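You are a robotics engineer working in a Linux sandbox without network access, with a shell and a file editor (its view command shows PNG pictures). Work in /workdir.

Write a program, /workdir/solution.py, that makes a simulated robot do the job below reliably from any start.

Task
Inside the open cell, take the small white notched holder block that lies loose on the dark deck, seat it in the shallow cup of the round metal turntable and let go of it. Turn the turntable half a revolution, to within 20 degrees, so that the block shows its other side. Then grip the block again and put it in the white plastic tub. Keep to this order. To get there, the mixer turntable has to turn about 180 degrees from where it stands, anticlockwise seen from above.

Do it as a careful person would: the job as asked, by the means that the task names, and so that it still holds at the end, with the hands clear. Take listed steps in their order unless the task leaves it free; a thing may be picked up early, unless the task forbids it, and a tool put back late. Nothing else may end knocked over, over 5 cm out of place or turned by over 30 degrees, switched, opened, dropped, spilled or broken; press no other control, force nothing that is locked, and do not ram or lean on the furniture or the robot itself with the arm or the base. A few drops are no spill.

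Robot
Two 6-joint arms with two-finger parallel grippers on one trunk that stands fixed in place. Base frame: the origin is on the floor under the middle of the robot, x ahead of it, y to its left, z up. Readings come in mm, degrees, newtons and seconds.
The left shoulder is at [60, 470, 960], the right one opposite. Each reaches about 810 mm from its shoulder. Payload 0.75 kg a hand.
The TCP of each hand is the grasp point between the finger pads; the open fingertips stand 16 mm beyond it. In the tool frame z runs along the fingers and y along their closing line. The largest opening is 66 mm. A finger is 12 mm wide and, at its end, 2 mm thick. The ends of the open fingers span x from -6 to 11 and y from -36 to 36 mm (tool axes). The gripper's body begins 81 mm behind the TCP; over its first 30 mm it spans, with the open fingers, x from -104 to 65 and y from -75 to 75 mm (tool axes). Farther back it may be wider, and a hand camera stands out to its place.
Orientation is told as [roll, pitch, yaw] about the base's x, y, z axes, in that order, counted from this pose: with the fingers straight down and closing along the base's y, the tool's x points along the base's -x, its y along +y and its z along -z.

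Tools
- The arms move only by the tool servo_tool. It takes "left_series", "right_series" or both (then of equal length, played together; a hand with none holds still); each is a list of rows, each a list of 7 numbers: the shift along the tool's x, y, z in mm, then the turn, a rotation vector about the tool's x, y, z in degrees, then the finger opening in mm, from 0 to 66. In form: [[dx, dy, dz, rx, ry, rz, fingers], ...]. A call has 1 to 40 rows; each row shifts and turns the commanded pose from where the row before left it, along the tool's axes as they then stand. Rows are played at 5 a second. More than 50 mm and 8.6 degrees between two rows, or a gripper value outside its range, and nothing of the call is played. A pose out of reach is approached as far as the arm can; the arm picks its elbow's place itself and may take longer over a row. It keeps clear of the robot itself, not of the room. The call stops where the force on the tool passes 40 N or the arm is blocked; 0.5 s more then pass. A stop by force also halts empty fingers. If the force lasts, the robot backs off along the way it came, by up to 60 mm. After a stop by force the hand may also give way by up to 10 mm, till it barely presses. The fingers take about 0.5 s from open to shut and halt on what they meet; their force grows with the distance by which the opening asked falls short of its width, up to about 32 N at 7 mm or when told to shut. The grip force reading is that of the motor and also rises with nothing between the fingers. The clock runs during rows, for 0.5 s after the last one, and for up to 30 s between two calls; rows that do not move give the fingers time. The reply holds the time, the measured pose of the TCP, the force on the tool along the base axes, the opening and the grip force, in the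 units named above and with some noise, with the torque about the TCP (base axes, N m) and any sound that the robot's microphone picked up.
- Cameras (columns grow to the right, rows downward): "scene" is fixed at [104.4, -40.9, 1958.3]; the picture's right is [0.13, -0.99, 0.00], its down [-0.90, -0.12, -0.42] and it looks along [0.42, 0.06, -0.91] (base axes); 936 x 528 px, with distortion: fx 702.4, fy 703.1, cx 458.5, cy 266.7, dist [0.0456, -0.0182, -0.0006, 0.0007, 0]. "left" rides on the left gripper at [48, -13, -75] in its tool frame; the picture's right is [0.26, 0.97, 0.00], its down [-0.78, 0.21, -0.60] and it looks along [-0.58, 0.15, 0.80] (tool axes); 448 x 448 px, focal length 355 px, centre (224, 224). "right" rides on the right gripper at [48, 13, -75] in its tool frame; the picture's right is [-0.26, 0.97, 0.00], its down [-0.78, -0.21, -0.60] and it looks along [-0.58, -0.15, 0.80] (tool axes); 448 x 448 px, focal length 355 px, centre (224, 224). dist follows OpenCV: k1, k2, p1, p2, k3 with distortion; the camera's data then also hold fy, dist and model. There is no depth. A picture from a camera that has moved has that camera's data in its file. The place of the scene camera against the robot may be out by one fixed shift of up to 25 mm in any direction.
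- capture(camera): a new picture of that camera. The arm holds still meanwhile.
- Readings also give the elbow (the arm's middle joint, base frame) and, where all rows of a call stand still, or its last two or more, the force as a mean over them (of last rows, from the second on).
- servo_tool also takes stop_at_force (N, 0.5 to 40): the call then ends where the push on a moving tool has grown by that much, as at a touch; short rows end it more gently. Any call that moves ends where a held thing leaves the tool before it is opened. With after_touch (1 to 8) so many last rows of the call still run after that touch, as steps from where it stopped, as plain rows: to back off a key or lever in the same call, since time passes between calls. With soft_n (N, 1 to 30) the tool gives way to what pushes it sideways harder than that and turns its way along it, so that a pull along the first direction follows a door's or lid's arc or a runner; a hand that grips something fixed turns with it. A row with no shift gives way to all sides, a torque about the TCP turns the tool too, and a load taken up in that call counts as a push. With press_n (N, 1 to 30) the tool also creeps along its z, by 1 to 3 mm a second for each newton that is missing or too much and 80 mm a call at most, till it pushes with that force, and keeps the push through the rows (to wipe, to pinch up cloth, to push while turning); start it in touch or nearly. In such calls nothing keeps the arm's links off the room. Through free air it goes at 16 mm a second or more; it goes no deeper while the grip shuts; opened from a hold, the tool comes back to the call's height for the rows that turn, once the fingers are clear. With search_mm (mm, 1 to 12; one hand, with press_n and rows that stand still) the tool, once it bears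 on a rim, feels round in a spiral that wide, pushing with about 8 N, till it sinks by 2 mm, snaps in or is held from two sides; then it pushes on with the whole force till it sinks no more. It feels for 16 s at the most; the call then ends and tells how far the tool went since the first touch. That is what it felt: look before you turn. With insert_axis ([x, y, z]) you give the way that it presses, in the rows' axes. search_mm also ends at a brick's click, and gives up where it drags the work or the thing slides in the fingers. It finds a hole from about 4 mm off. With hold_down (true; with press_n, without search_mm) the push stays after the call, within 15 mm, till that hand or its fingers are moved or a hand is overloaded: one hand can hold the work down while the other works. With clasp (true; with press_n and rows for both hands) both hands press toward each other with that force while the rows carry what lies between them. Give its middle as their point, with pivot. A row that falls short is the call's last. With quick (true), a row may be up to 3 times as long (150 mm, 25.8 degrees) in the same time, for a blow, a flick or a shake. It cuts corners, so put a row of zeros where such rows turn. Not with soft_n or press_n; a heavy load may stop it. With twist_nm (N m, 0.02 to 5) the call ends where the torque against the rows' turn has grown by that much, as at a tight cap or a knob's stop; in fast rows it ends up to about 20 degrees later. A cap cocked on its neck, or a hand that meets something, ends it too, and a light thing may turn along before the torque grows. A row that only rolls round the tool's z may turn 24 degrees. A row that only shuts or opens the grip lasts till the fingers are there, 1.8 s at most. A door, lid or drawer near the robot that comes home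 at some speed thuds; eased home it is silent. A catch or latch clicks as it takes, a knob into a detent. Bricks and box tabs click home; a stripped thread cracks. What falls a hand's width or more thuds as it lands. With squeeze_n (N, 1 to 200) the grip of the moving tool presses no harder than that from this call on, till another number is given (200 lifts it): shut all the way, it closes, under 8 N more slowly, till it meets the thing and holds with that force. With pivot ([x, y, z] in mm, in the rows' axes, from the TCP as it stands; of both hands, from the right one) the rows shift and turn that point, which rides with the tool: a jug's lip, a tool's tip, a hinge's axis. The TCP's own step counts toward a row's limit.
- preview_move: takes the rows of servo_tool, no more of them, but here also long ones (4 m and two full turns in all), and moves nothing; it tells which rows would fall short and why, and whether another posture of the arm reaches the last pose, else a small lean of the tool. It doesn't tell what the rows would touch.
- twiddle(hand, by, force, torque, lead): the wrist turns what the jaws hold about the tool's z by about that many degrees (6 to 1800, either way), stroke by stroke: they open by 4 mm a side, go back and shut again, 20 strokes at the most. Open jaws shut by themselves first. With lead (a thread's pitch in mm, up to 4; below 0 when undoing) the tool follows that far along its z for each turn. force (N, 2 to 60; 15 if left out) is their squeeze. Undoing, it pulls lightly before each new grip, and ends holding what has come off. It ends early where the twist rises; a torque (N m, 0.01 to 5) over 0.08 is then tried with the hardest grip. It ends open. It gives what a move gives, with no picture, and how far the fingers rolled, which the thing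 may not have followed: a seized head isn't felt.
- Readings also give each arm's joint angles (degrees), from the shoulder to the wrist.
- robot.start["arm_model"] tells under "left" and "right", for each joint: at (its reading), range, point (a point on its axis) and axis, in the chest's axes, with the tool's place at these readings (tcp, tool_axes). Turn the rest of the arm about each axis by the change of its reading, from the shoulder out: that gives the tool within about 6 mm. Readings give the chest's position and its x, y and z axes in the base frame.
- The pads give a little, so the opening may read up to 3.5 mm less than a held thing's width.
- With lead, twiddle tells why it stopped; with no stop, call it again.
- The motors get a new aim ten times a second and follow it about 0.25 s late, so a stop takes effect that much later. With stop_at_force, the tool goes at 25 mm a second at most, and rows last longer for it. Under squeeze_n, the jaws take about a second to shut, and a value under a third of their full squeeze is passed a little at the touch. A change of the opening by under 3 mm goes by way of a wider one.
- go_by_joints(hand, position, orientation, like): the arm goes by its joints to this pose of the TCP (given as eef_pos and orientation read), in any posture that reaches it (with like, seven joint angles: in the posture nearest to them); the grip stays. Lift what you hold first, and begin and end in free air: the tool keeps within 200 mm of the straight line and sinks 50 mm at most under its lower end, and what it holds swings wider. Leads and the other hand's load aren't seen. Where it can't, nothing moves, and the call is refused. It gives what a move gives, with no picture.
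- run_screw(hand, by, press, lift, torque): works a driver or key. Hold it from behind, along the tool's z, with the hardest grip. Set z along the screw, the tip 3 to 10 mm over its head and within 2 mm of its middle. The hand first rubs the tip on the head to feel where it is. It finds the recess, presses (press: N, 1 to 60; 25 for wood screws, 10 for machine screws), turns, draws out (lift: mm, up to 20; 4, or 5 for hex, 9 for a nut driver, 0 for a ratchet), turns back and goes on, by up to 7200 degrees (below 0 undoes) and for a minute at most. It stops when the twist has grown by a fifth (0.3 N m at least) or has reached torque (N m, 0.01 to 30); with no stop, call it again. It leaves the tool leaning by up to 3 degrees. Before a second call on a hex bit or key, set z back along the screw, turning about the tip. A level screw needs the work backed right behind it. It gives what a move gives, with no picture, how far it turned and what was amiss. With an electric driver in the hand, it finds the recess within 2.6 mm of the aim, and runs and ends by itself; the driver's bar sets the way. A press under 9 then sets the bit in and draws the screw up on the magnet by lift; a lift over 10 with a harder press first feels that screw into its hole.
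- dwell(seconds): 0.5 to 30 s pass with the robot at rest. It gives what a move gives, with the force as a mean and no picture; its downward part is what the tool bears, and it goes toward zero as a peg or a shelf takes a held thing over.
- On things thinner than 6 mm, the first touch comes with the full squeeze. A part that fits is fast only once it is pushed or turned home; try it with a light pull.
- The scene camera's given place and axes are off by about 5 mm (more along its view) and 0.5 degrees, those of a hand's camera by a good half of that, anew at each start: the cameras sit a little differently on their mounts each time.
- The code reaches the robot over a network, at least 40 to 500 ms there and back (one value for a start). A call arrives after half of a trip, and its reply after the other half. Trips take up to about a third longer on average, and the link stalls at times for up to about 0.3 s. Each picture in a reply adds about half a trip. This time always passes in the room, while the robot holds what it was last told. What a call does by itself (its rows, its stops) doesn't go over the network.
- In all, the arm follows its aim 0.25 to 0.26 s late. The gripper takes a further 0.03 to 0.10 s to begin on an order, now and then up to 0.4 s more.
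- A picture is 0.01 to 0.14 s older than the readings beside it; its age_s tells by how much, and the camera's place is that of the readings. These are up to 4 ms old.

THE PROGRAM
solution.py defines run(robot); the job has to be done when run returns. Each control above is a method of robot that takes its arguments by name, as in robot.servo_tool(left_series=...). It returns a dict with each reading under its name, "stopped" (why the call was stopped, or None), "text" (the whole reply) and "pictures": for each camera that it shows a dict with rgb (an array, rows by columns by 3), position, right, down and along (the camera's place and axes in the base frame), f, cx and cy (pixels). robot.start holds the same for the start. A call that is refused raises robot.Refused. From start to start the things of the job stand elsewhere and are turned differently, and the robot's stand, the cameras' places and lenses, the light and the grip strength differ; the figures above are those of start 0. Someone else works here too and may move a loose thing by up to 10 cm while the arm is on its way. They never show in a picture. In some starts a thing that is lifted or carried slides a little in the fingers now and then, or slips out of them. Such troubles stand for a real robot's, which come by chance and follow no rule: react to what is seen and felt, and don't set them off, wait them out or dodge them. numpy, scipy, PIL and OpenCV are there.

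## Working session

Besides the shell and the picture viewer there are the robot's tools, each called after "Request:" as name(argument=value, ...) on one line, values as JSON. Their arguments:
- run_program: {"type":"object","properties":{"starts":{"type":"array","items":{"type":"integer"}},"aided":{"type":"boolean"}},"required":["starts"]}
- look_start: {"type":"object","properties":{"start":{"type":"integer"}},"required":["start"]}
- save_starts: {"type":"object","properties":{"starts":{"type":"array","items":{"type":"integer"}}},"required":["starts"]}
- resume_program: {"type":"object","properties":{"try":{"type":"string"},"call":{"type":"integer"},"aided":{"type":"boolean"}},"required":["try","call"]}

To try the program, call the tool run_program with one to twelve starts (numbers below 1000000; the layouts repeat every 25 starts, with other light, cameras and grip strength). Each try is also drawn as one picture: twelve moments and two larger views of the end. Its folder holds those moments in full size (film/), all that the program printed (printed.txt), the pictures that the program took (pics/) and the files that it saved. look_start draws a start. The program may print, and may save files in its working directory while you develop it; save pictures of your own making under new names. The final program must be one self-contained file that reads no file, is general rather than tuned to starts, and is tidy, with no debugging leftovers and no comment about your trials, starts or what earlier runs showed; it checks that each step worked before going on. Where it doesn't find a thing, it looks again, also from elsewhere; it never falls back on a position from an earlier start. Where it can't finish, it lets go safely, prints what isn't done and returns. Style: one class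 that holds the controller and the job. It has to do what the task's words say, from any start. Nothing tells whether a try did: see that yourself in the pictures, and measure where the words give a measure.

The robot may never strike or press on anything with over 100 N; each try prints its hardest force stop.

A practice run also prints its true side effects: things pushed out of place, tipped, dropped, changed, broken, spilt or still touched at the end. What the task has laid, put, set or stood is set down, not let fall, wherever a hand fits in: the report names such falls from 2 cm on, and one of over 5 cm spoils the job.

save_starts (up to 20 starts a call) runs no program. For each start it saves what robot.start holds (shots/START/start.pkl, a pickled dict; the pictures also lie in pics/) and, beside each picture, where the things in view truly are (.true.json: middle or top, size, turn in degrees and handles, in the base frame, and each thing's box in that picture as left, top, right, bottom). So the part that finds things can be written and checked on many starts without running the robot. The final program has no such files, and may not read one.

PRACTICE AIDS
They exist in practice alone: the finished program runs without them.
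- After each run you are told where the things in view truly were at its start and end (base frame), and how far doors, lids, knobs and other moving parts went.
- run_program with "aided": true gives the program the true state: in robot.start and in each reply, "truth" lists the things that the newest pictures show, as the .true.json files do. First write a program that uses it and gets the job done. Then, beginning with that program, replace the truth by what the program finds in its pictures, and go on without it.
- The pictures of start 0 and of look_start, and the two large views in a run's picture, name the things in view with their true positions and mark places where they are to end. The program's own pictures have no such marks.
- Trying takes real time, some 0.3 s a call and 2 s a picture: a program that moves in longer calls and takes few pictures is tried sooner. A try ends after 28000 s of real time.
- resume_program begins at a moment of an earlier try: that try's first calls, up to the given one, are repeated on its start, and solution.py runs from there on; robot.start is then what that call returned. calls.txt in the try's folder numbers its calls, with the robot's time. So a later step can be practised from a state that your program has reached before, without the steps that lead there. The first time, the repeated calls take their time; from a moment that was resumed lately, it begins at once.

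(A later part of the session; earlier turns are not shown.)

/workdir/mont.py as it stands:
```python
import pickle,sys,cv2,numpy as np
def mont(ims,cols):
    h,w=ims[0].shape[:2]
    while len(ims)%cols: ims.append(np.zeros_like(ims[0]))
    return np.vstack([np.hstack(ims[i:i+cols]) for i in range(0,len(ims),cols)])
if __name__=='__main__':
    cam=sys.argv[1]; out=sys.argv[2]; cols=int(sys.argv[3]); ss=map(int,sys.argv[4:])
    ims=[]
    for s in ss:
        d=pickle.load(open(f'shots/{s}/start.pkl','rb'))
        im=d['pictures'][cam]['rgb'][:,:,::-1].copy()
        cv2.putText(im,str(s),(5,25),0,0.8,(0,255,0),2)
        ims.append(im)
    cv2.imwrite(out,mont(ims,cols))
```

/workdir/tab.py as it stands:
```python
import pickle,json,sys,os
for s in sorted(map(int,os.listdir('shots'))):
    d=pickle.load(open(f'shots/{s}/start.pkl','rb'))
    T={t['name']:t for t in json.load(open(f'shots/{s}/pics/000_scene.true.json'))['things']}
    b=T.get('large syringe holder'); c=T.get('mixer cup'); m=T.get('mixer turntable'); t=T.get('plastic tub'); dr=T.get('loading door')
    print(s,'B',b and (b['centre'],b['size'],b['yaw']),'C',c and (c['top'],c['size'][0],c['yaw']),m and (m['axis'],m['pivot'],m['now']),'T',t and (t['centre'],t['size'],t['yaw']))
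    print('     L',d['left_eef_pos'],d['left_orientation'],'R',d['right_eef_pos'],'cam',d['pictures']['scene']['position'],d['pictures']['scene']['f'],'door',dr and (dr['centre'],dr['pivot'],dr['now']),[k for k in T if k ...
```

View /workdir/v/s1.png

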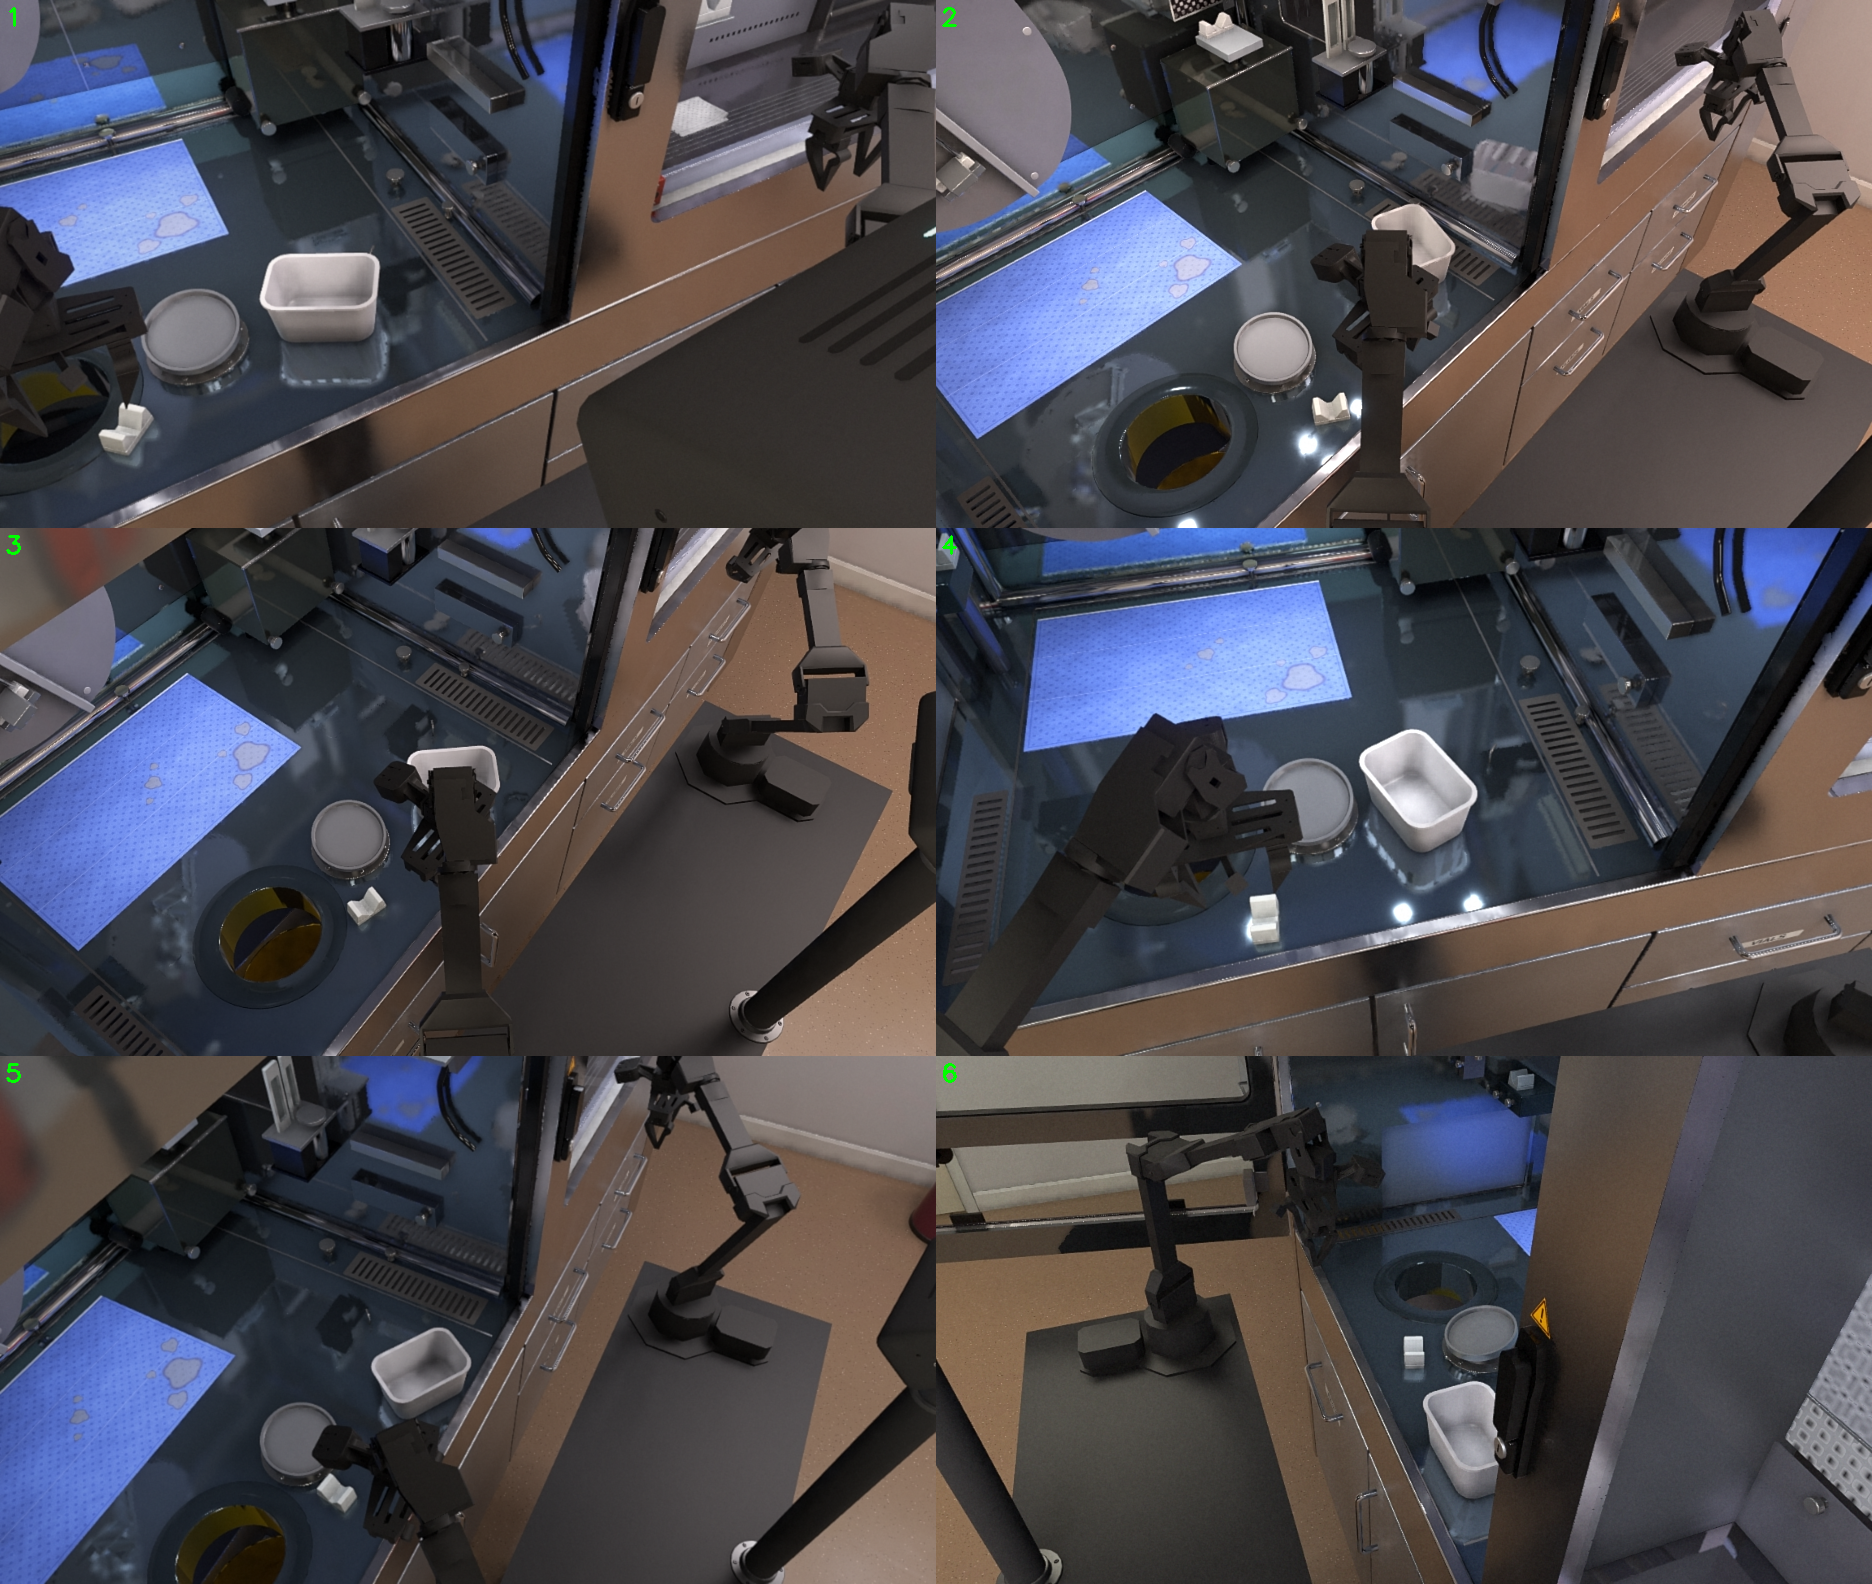

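View /workdir/v/s2.png

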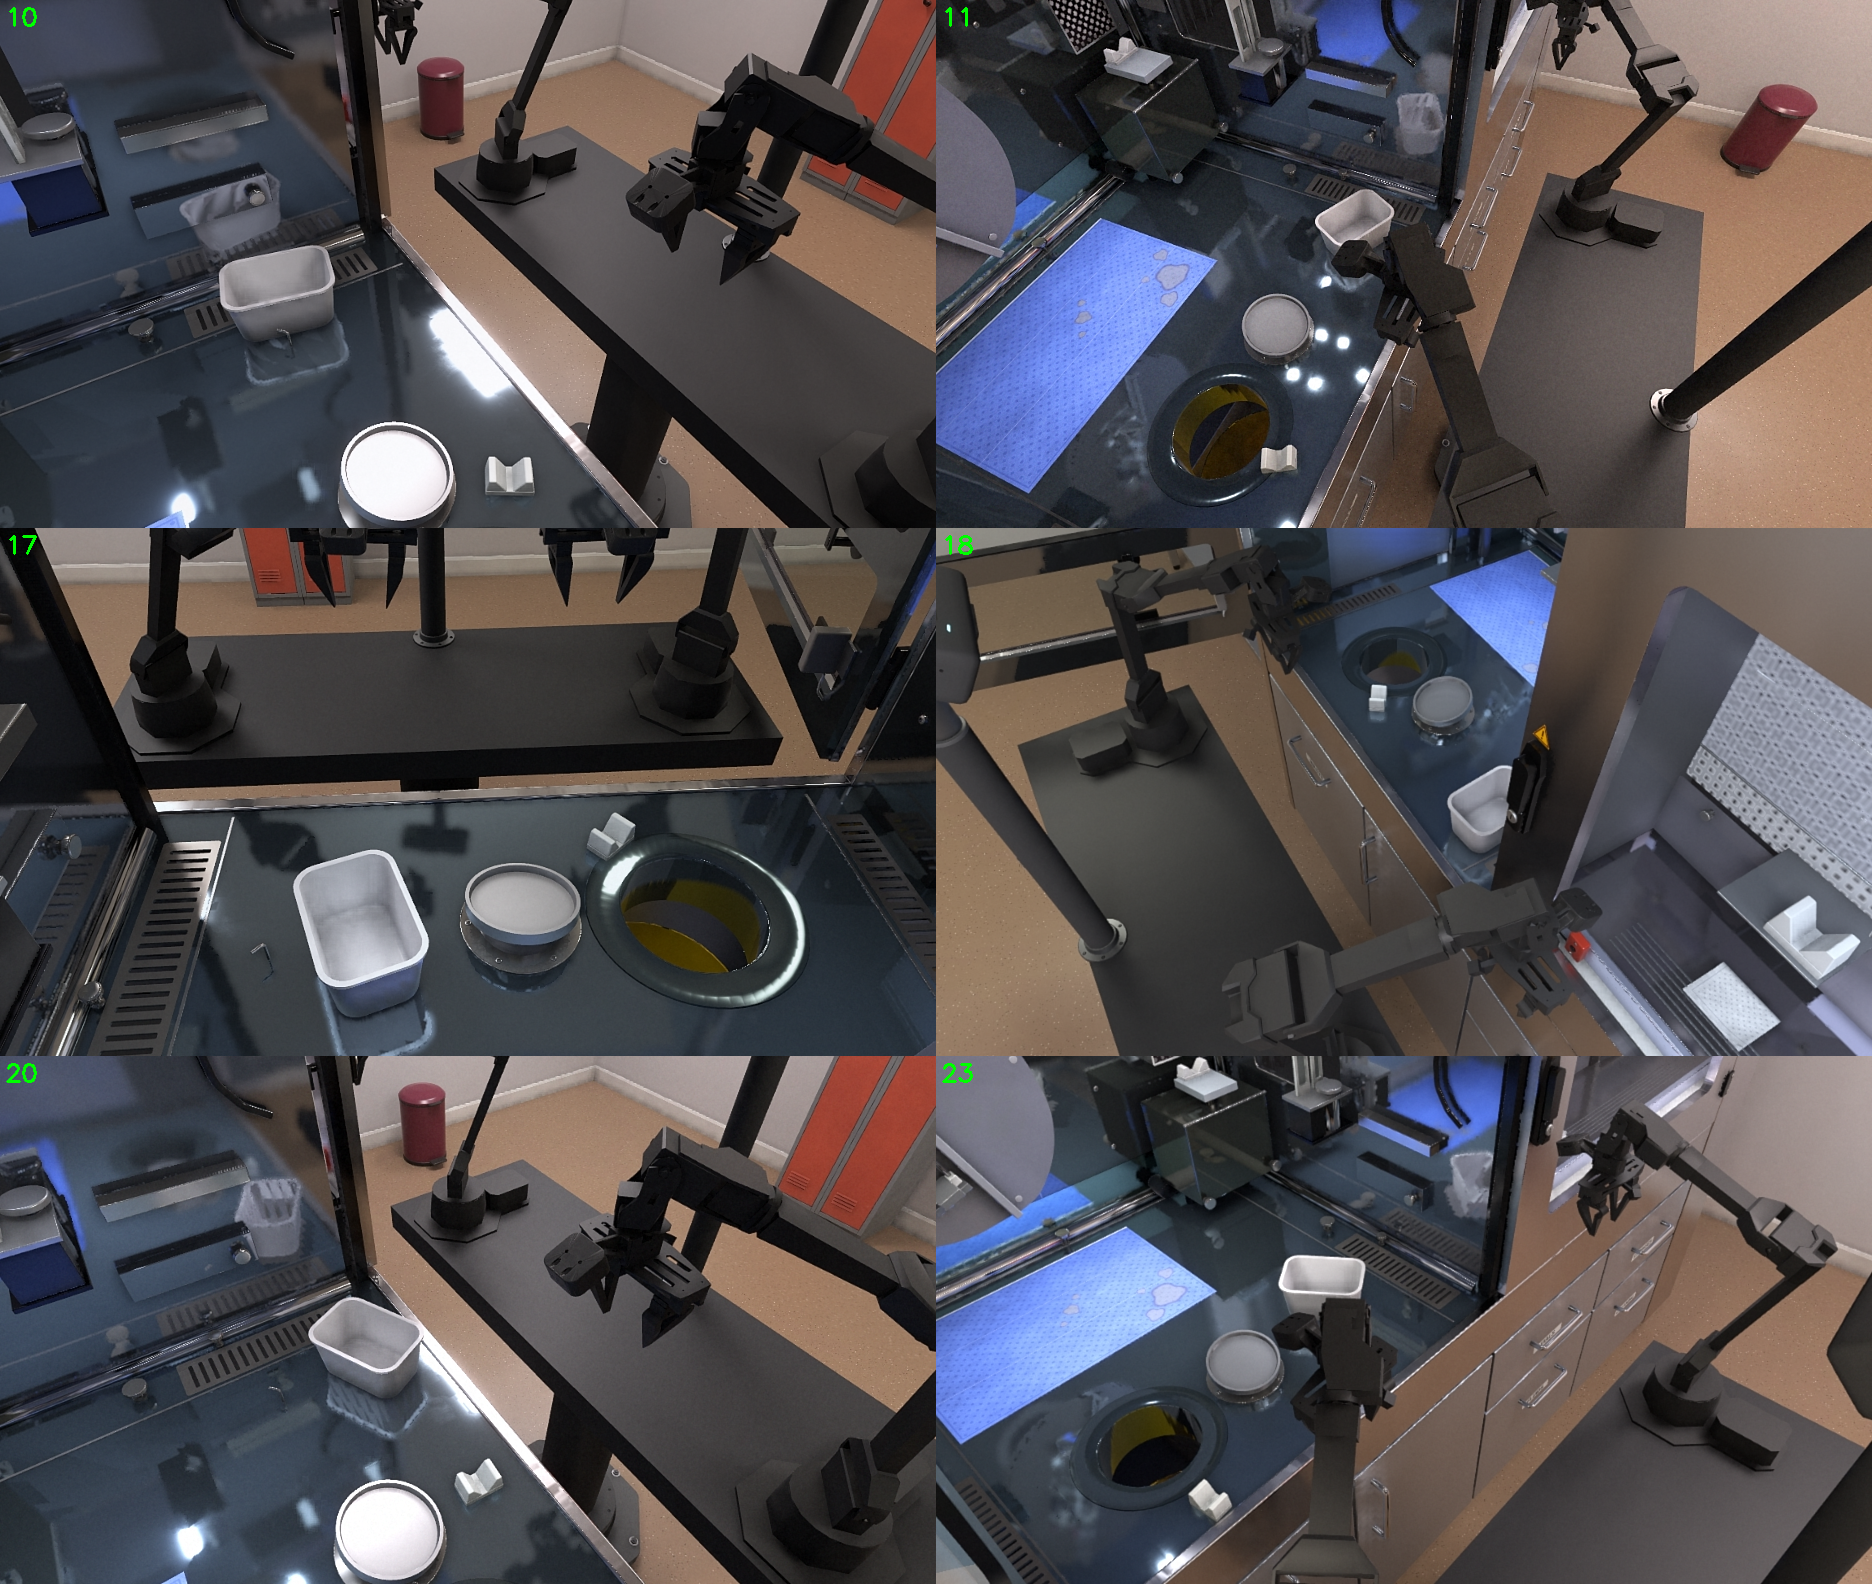

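View /workdir/v/l1.png

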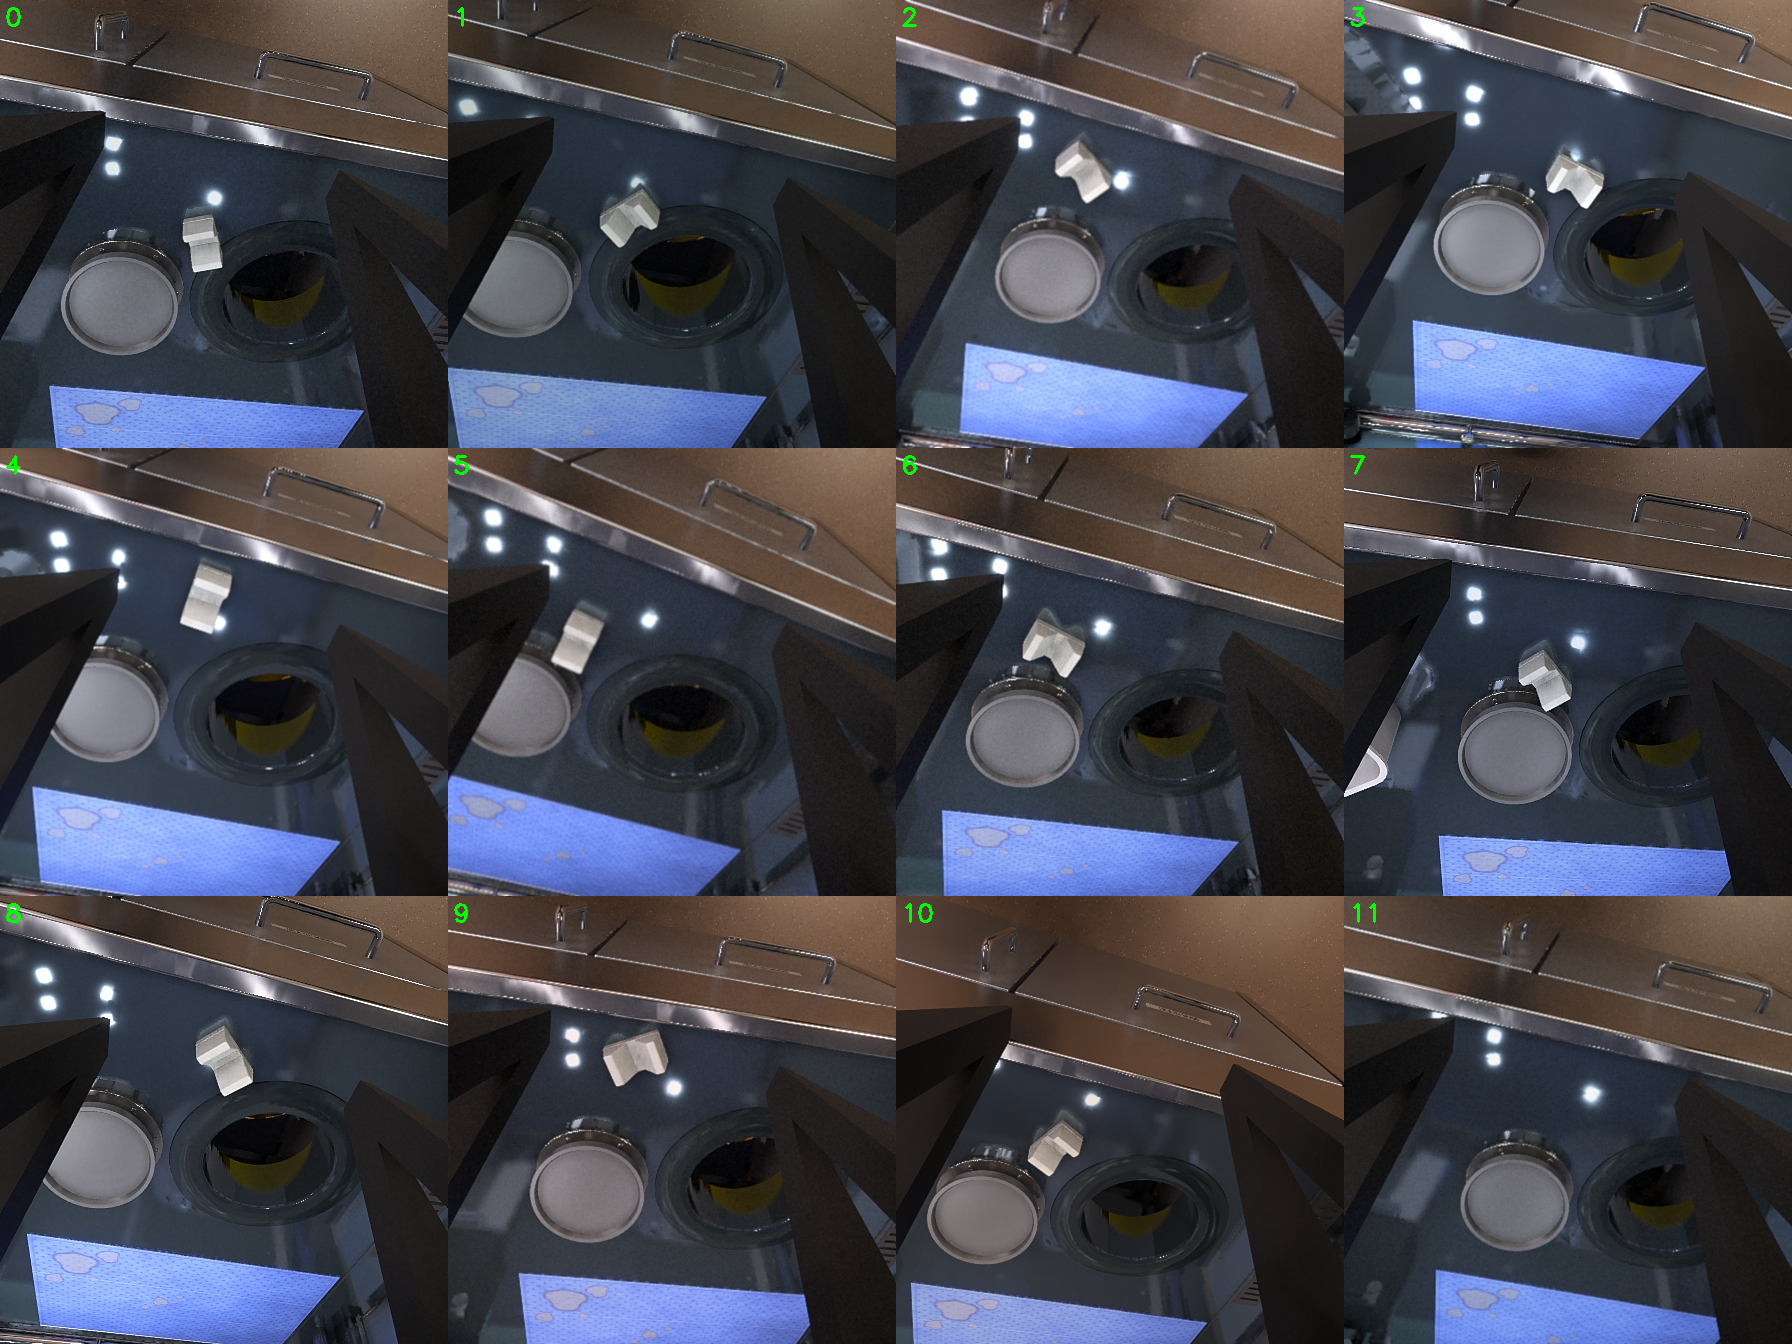

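```bash
cd /workdir; cat > crop.py <<'E'
import pickle,sys,cv2,numpy as np,json
from mont import mont
name=sys.argv[1]; out=sys.argv[2]; ims=[]
for s in map(int,sys.argv[3:]):
    d=pickle.load(open(f'shots/{s}/start.pkl','rb'))
    T={t['name']:t for t in json.load(open(f'shots/{s}/pics/000_scene.true.json'))['things']}
    l,t,r,b=T[name]['box']; cx,cy=(l+r)/2,(t+b)/2; h=max(r-l,b-t)*0.75
    k=240/h
    M=np.array([[k,0,240-k*cx],[0,k,240-k*cy]])
    im=cv2.warpAffine(d['pictures']['scene']['rgb'][:,:,::-1],M,(480,480),flags=cv2.INTER_CUBIC)
    cv2.putText(im,str(s),(5,25),0,0.8,(0,255,0),2)
    ims.append(im)
cv2.imwrite(out,mont(ims,3))
E
python3 crop.py "mixer turntable" v/c1.png 17 27 37 10 1 21; python3 crop.py "large syringe holder" v/c2.png 17 27 37 10 1 20
```

```text
(no output)
```

View /workdir/v/c1.png

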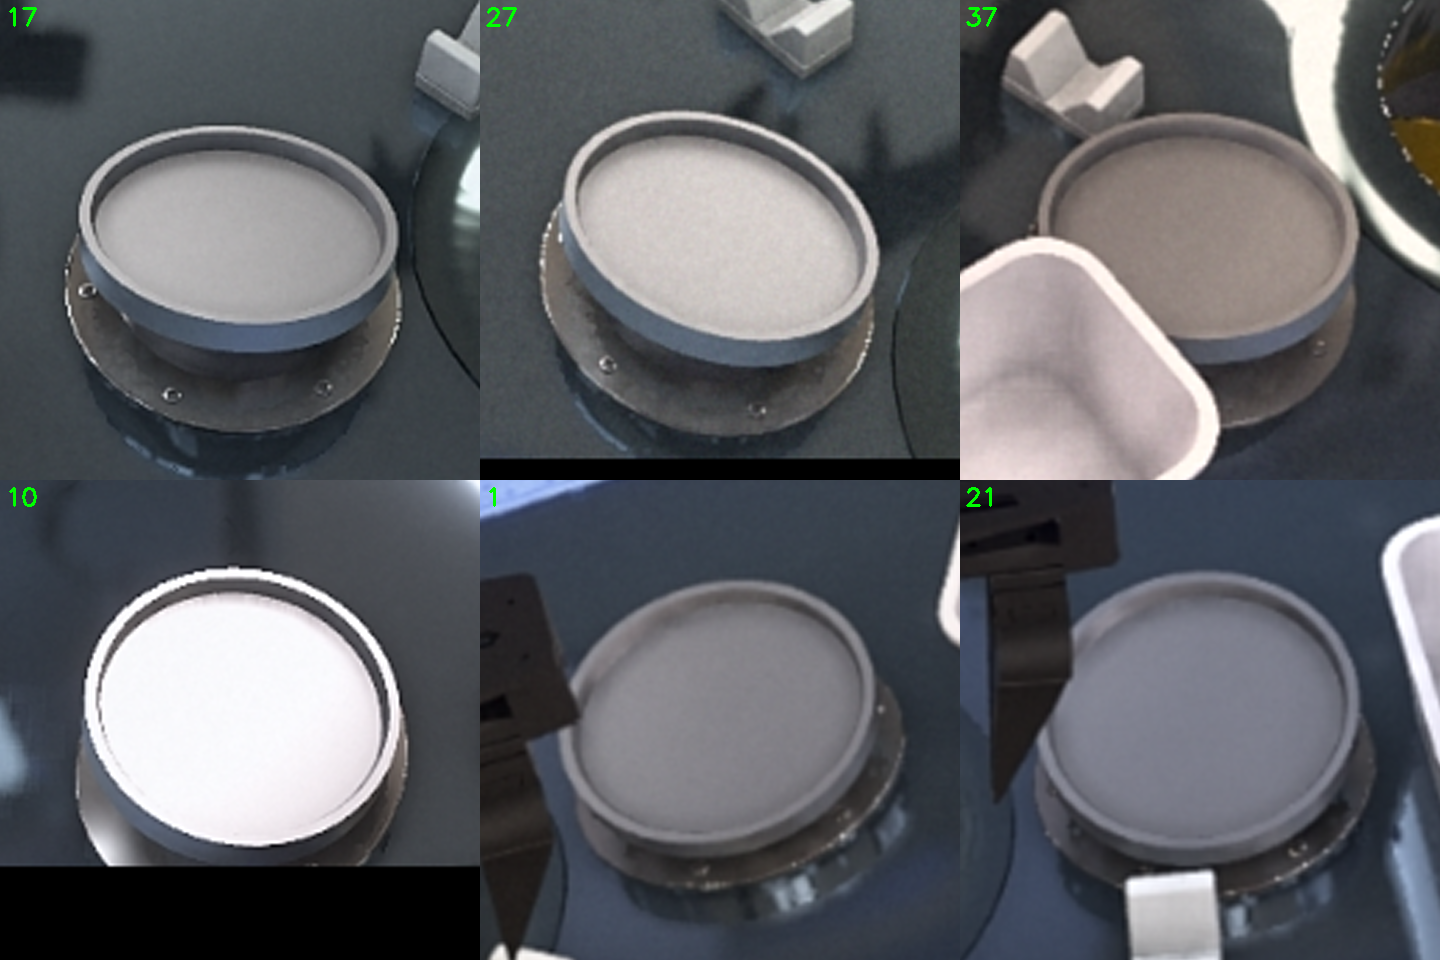

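View /workdir/v/c2.png

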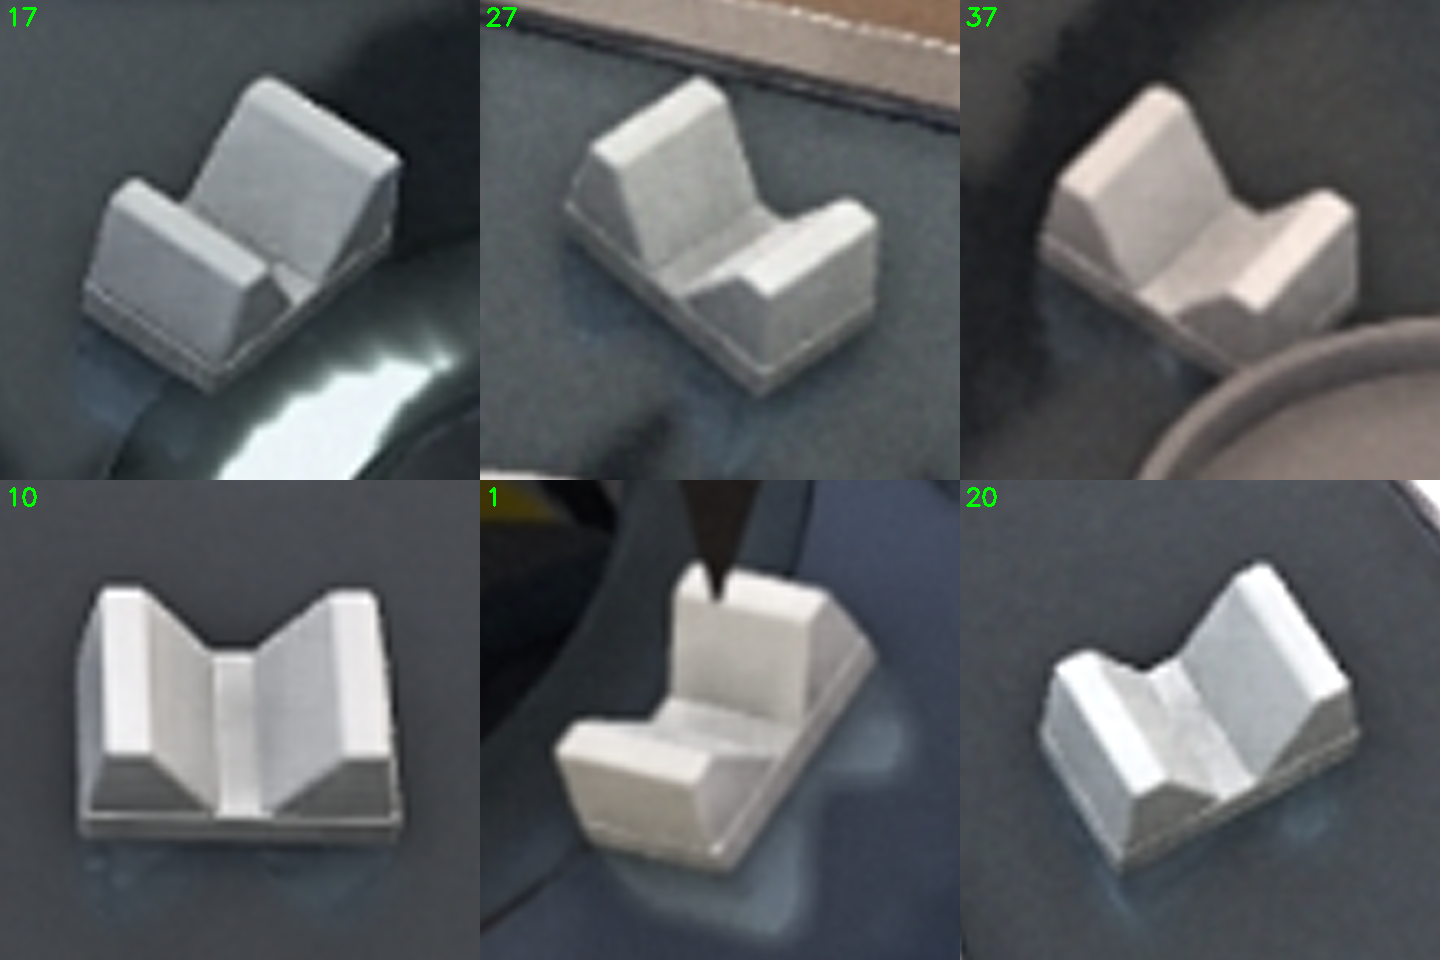

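```bash
cd /workdir; cat > geo.py <<'E'
import pickle,json,cv2,numpy as np
def load(s):
    d=pickle.load(open(f'shots/{s}/start.pkl','rb'))
    T={t['name']:t for t in json.load(open(f'shots/{s}/pics/000_scene.true.json'))['things']}
    return d,T
def proj(p,P):
    P=np.asarray(P,float)
    R=np.array([p['right'],p['down'],p['along']])
    q=(P-np.array(p['position']))@R.T
    x=q[...,0]/q[...,2]; y=q[...,1]/q[...,2]
    if 'dist' in p:
        k1,k2,p1,p2,k3=p['dist']; r2=x*x+y*y; f=1+k1*r2+k2*r2*r2+k3*r2**3
        x,y=x*f+2*p1*x*y+p2*(r2+2*x*x), y*f+p1*(r2+2*y*y)+2*p2*x*y
    return np.stack([p['f']*x+p['cx'],p.get('fy',p['f'])*y+p['cy']],-1)
def ray(p,uv):
    uv=np.asarray(uv,float).reshape(-1,2)
    K=np.array([[p['f'],0,p['cx']],[0,p.get('fy',p['f']),p['cy']],[0,0,1]])
    n=cv2.undistortPoints(uv[:,None],K,np.array(p.get('dist',np.zeros(5)),float))[:,0]
    R=np.array([p['right'],p['down'],p['along']])
    return np.c_[n,np.ones(len(n))]@R
def onplane(p,uv,z):
    r=ray(p,uv); c=np.array(p['position'])
    return c+r*((z-c[2])/r[:,2])[:,None]
E
cat > rect.py <<'E'
from geo import *
from mont import mont
import sys
ims=[]
for s in map(int,sys.argv[1:]):
    d,T=load(s); p=d['pictures']['scene']; c=np.array(T['mixer cup']['top'])
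    xs=np.arange(500,-350,-1.5); ys=np.arange(650,-650,-1.5)
    Y,X=np.meshgrid(ys,xs)
    uv=proj(p,np.stack([X+c[0],Y+c[1],0*X+900],-1)).astype(np.float32)
    im=cv2.remap(p['rgb'][:,:,::-1],uv[...,0],uv[...,1],cv2.INTER_LINEAR)
    im=(255*(im/255.)**0.7).astype(np.uint8)
    for x in range(-300,501,100):
        v=int((500-x)/1.5); cv2.line(im,(0,v),(im.shape[1],v),(0,140,0),1); cv2.putText(im,str(x),(0,v),0,0.4,(0,255,255))
    for y in range(-600,601,100):
        u=int((650-y)/1.5); cv2.line(im,(u,0),(u,im.shape[0]),(0,140,0),1); cv2.putText(im,str(y),(u,12),0,0.4,(0,255,255))
    ims.append(im)
cv2.imwrite('v/r.png',mont(ims,2))
E
python3 rect.py 0 4 17 5
```

```text
(no output)
```

View /workdir/v/r.png

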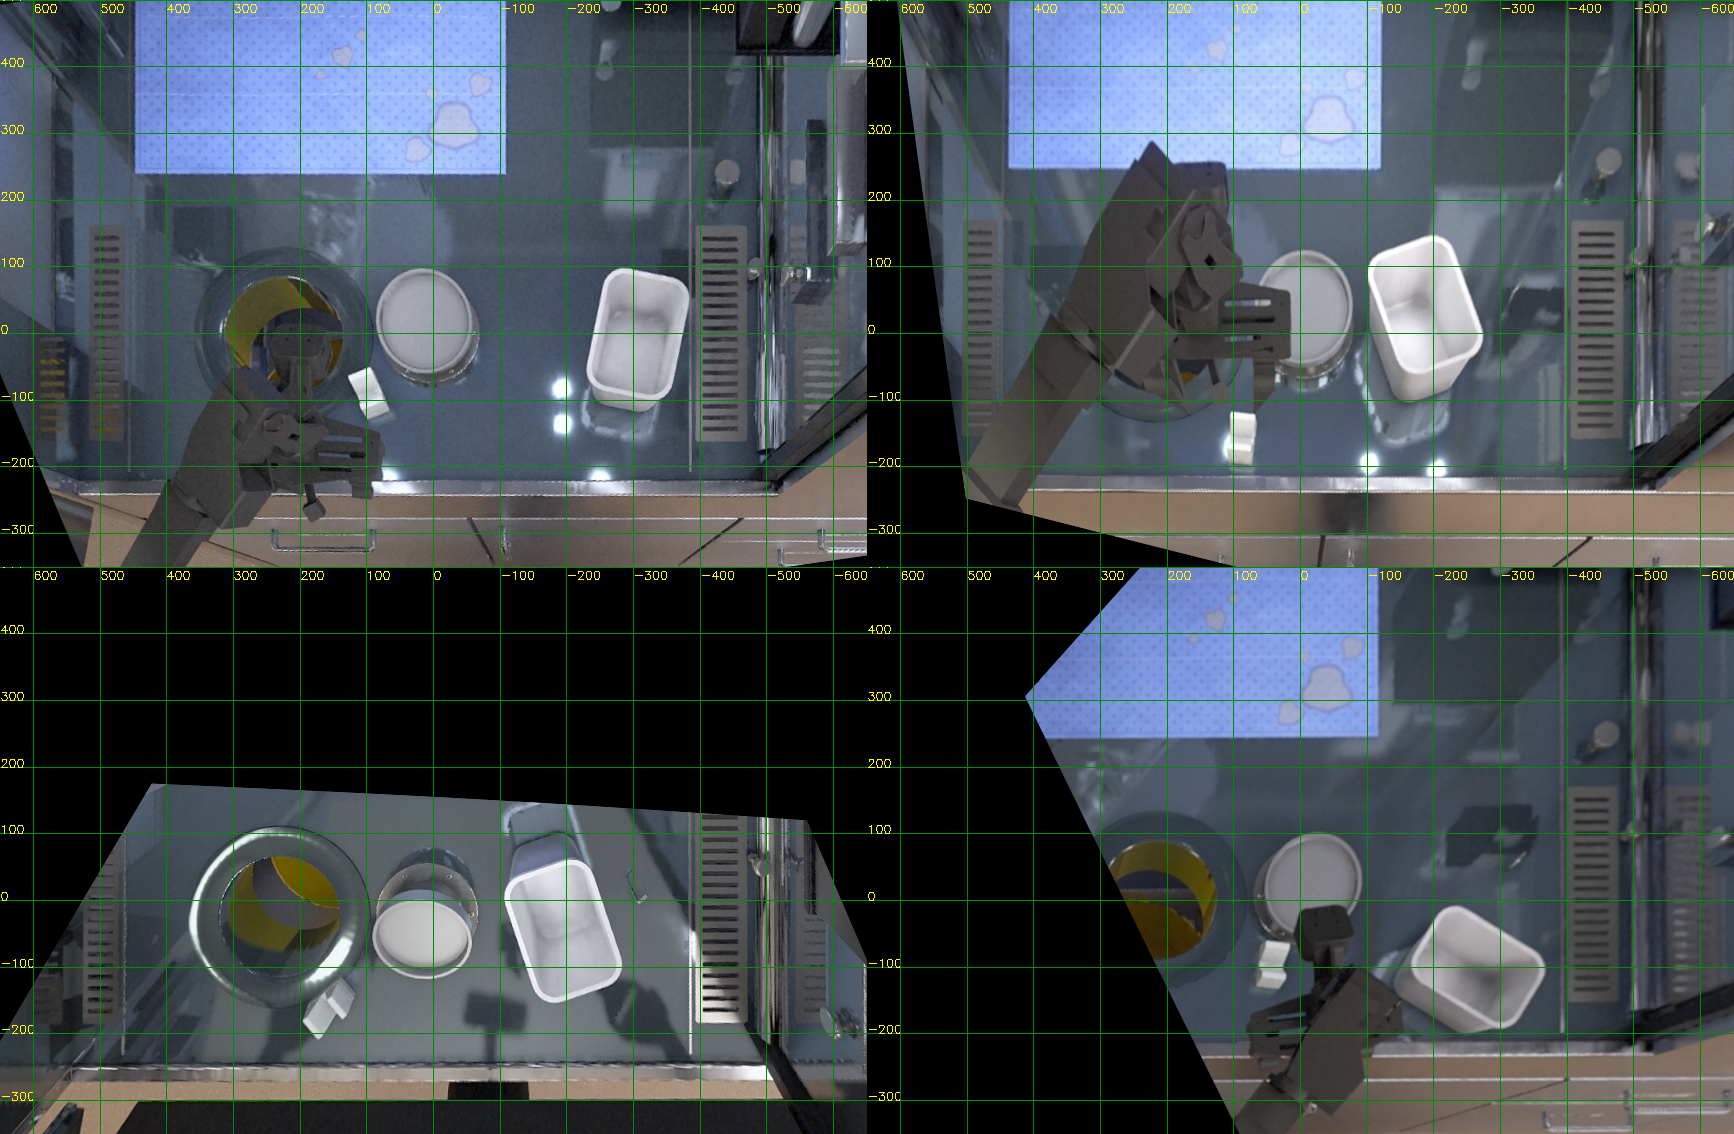

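```bash
cd /workdir
cat > exp_base.py <<'E'
import numpy as np, pickle, json
from scipy.spatial.transform import Rotation as Rot
R0=np.diag([-1.,1,-1])
def rv(v): return Rot.from_rotvec(np.asarray(v,float),degrees=True).as_matrix()
def log(R): return Rot.from_matrix(R).as_rotvec(degrees=True)
def ori(o): return Rot.from_euler('xyz',o,degrees=True).as_matrix()@R0
SH={'left':np.array([60.,470,960]),'right':np.array([60.,-470,960])}
def handR(hand,p,tilt,yaw):
    d=np.asarray(p)[:2]-SH[hand][:2]; a=np.arctan2(d[1],d[0])
    return rv(np.array([np.sin(a),-np.cos(a),0])*tilt)@rv([0,0,yaw])@R0
class E:
    def __init__(s,robot):
        s.r=robot; s.last=robot.start; s.g={'left':66,'right':66}; s.log=[]
        s.cmd={h:s.pose(h) for h in SH}
    def pose(s,h): return np.array(s.last[h+'_eef_pos']),ori(s.last[h+'_orientation'])
    def rec(s,tag,r):
        s.last=r; s.log.append((tag,{k:v for k,v in r.items() if k!='text'},{h:(s.cmd[h][0].copy(),s.cmd[h][1].copy()) for h in SH}))
    def go(s,h,p,R,g=None,step=30,astep=6,hold=1,**kw):
        p=np.asarray(p,float); p0,Ra=s.cmd[h]
        if g is not None: s.g[h]=g
        w=log(Ra.T@R); n=int(max(1,np.ceil(np.linalg.norm(p-p0)/step),np.ceil(np.linalg.norm(w)/astep)))
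        rows=[]
        for i in range(n):
            Ri=Ra@rv(w*i/n); rows.append([*map(float,Ri.T@(p-p0)/n),*map(float,w/n),s.g[h]])
        rows+=[[0,0,0,0,0,0,s.g[h]]]*hold
        s.cmd[h]=(p,R)
        for i in range(0,len(rows),40):
            r=s.r.servo_tool(**{h+'_series':rows[i:i+40]},**kw)
        s.rec('go',r); pm,Rm=s.pose(h)
        print('go',h,'t',r['t'],p.round(1),'err',(pm-p).round(1),log(Rm@R.T).round(1),'F',r[h+'_wrist_force'],'g',r[h+'_grip_width'],r[h+'_grasp_force'],'q',r[h+'_joint angles'],r['stopped'],list(r.get('pictures',{})))
        return r
    def cap(s,c):
        r=s.r.capture(camera=c); s.rec('cap',r); return r
    def save(s): pickle.dump(s.log,open('log.pkl','wb'))
E
cat > exp1.py <<'E'
def run(robot):
    e=E(robot); h='left'
    T={t['name']:t for t in robot.start['truth']}
    cup=np.array(T['mixer cup']['top']); b=np.array(T['large syringe holder']['centre']); tub=np.array(T['plastic tub']['centre'])
    p,R=e.cmd[h]
    for i in range(2): r=e.go(h,p,R)
    print(r['text'])
    for (off,tilt,yaw) in [((-120,0,200),0,0),((-60,0,120),10,0),((-30,0,80),20,0),((-30,30,80),20,-45),((-30,-30,80),20,45),((-10,0,50),20,0),((-80,20,40),45,-30),((-110,30,30),60,-30)]:
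        p=cup+off; e.go(h,p,handR(h,p,tilt,yaw)); r=e.cap(h)
    print(r['text'])
    e.go(h,p+[0,0,80],e.cmd[h][1])
    for (off,tilt,yaw) in [((-30,0,110),0,0),((-10,0,60),0,20),((0,0,60),0,-68),((0,0,60),0,70),((-30,30,70),30,-30)]:
        p=b+off; e.go(h,p,handR(h,p,tilt,yaw)); r=e.cap(h)
    for g in (66,40,20,0):
        e.go(h,*e.cmd[h],g=g,hold=3); e.cap(h)
    e.cap('scene')
    p=np.array([450,0,1120.]); e.go(h,p,handR(h,p,20,-50),g=66); e.cap(h)
    p=np.array([490,-70,1080.]); e.go(h,p,handR(h,p,40,-50),g=66); e.cap(h)
    e.cap('scene')
    for i in range(3):
        e.go(h,e.cmd[h][0]+[0,0,2],e.cmd[h][1])
    for i in range(6):
        e.go(h,e.cmd[h][0]+[0,0,-2],e.cmd[h][1])
    for i in range(4):
        e.go(h,e.cmd[h][0]+[2,0,0],e.cmd[h][1])
    pv=robot.preview_move(left_series=[[0,0,100,0,0,0,66]]); print(pv)
    e.save()
E
cat exp_base.py exp1.py > solution.py
```

```text
(no output)
```

Request:
run_program(starts=[0], aided=true)

```text
start 0: the program ran to its end; ended at 79 s after 57 calls; force stops 1, the hardest at 40 N; side effects: none; picture: runs/003_start0/film.png
truly, at the start (base frame, mm): large syringe holder middle [501.0, 220.0, 916.0], turned -158.0 degrees; mixer cup top [592.0, 134.0, 936.0], turned -90.0 degrees; mixer turntable middle [593.0, 134.0, 934.0], turned to -0.0 degrees (shut 0.0, open 360.0); plastic tub middle [553.0, -162.0, 944.0], turned -11.0 degrees; folded wipe middle [512.0, -709.0, 1087.0], its own corners [[474.0, -659.0, 1085.0], [472.0, -661.0, 1086.0], [472.0, -663.0, 1086.0], [475.0, -661.0, 1087.0]], 27% lying open; loading door lock middle [379.0, -403.0, 1294.0], turned to 90.0 degrees (shut 0.0, open 90.0); loading door handle middle [347.0, -402.0, 1370.0], turned to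 0.0 degrees (shut 0.0, open 90.0); loading door middle [364.0, -886.0, 1422.0], turned to 0.0 degrees (shut 0.0, open 100.0)
truly, at the end (base frame, mm): large syringe holder middle [444.0, 238.0, 916.0], turned -164.0 degrees; mixer cup top [592.0, 134.0, 936.0], turned -90.0 degrees; mixer turntable middle [593.0, 134.0, 934.0], turned to -0.0 degrees (shut 0.0, open 360.0); plastic tub middle [553.0, -162.0, 944.0], turned -11.0 degrees; folded wipe middle [512.0, -709.0, 1087.0], its own corners [[474.0, -659.0, 1085.0], [472.0, -661.0, 1086.0], [472.0, -663.0, 1086.0], [475.0, -661.0, 1087.0]], 27% lying open; loading door lock middle [379.0, -403.0, 1294.0], turned to 90.0 degrees (shut 0.0, open 90.0); loading door handle middle [347.0, -402.0, 1370.0], turned to 0.0 degrees (shut 0.0, open 90.0); loading door middle [364.0, -886.0, 1422.0], turned to 0.0 degrees (shut 0.0, open 100.0)
truly, parts that move: mixer turntable turns from 0 (shut) to 360 (open) degrees: -0 at the start, -0 to -0 on the way, -0 at the end; loading door lock turns from 0 (shut) to 90 (open) degrees: 90 at the start, 90 to 90 on the way, 90 at the end; loading door handle turns from 0 (shut) to 90 (open) degrees: 0 at the start, 0 to 0 on the way, 0 at the end; loading door turns from 0 (shut) to 100 (open) degrees: 0 at the start, 0 to 0 on the way, 0 at the end
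 66.0 0.0 q [52.6, 35.4, 0.0, 44.6, -2.4, 64.0, 6.0] None []
go left t 73.9 [ 490.  -70. 1074.] err [-38.1  40.2 -15.6] [2.9 2.8 2.9] F [18.8, -24.1, 9.7] g 66.0 0.0 q [52.6, 35.3, 0.0, 45.2, -2.4, 63.6, 6.0] None []
go left t 75.1 [ 492.  -70. 1074.] err [-40.1  40.2 -15.5] [2.8 2.7 3. ] F [16.5, -20.7, 8.2] g 66.0 0.1 q [52.6, 35.3, 0.0, 45.2, -2.4, 63.5, 6.0] None []
go left t 76.3 [ 494.  -70. 1074.] err [-40.8  41.1 -15.3] [2.8 2.7 3. ] F [-4.0, 5.4, -7.9] g 66.0 0.2 q [52.4, 35.2, 0.0, 45.3, -2.4, 63.5, 5.9] None []
go left t 77.5 [ 496.  -70. 1074.] err [-41.   42.4 -10.9] [2.5 2.4 3.1] F [-12.6, 14.0, -11.2] g 66.0 0.0 q [52.2, 35.2, 0.0, 44.7, -2.3, 63.8, 5.7] None []
go left t 78.8 [ 498.  -70. 1074.] err [-41.4  42.9  -6. ] [2.1 2.2 3.1] F [-15.2, 18.4, -11.7] g 66.0 0.1 q [52.0, 35.1, 0.0, 44.0, -2.2, 64.0, 5.5] None []
{'stopped': None, 'text': 'every row is in reach', 'every row is in reach': '', 'truth': [{'name': 'large syringe holder', 'centre': [444.0, 238.0, 916.0], 'size': [60.0, 35.0, 32.0], 'yaw': -164.0, 'tilt': 0, 'foot_top_z': [900.0, 932.0]}, {'name': 'mixer cup', 'top': [592.0, 134.0, 936.0], 'size': [124.0, 124.0], 'yaw': -90.0}, {'name': 'mixer turntable', 'centre': [593.0, 134.0, 934.0], 'moves': 'turns', 'axis': [-0.23, 0.03, 0.97], 'pivot': [595.0, 134.0, 926.0], 'now': -0.0, 'shut_open': [0.0, 360.0]}, {'name': 'plastic tub', 'centre': [553.0, -162.0, 944.0], 'size': [160.0, 110.0, 88.0], 'yaw': -11.0, 'tilt': 0, 'foot_top_z': [900.0, 988.0]}, {'name': 'folded wipe', 'centre': [512.0, -709.0, 1087.0], 'corners': [[553.0, -760.0, 1086.0], [554.0, -660.0, 1086.0], [472.0, -661.0, 1086.0], [473.0, -759.0, 1085.0]], 'top_z': 1097.0, 'own_corners': [[474.0, -659.0, 1085.0], [472.0, -661.0, 1086.0], [472.0, -663.0, 1086.0], [475.0, -661.0, 1087.0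]], 'lies_open': 0.27}, {'name': 'loading door lock', 'centre': [379.0, -403.0, 1294.0], 'handles': [[329.0, -403.0, 1297.0]], 'moves': 'turns', 'axis': [-1.0, 0.0, 0.0], 'pivot': [350.0, -403.0, 1297.0], 'now': 90.0, 'shut_open': [0.0, 90.0]}, {'name': 'loading door handle', 'centre': [347.0, -402.0, 1370.0], 'handles': [[332.0, -403.0, 1339.0]], 'moves': 'turns', 'axis': [-1.0, 0.0, 0.0], 'pivot': [350.0, -403.0, 1389.0], 'now': 0.0, 'shut_open': [0.0, 90.0]}, {'name': 'loading door', 'centre': [364.0, -886.0, 1422.0], 'handles': [[332.0, -403.0, 1360.0]], 'moves': 'turns', 'axis': [0.0, 0.0, 1.0], 'pivot': [344.0, -1403.0, 0.0], 'now': 0.0, 'shut_open': [0.0, 100.0]}], 'pictures': {}}
```

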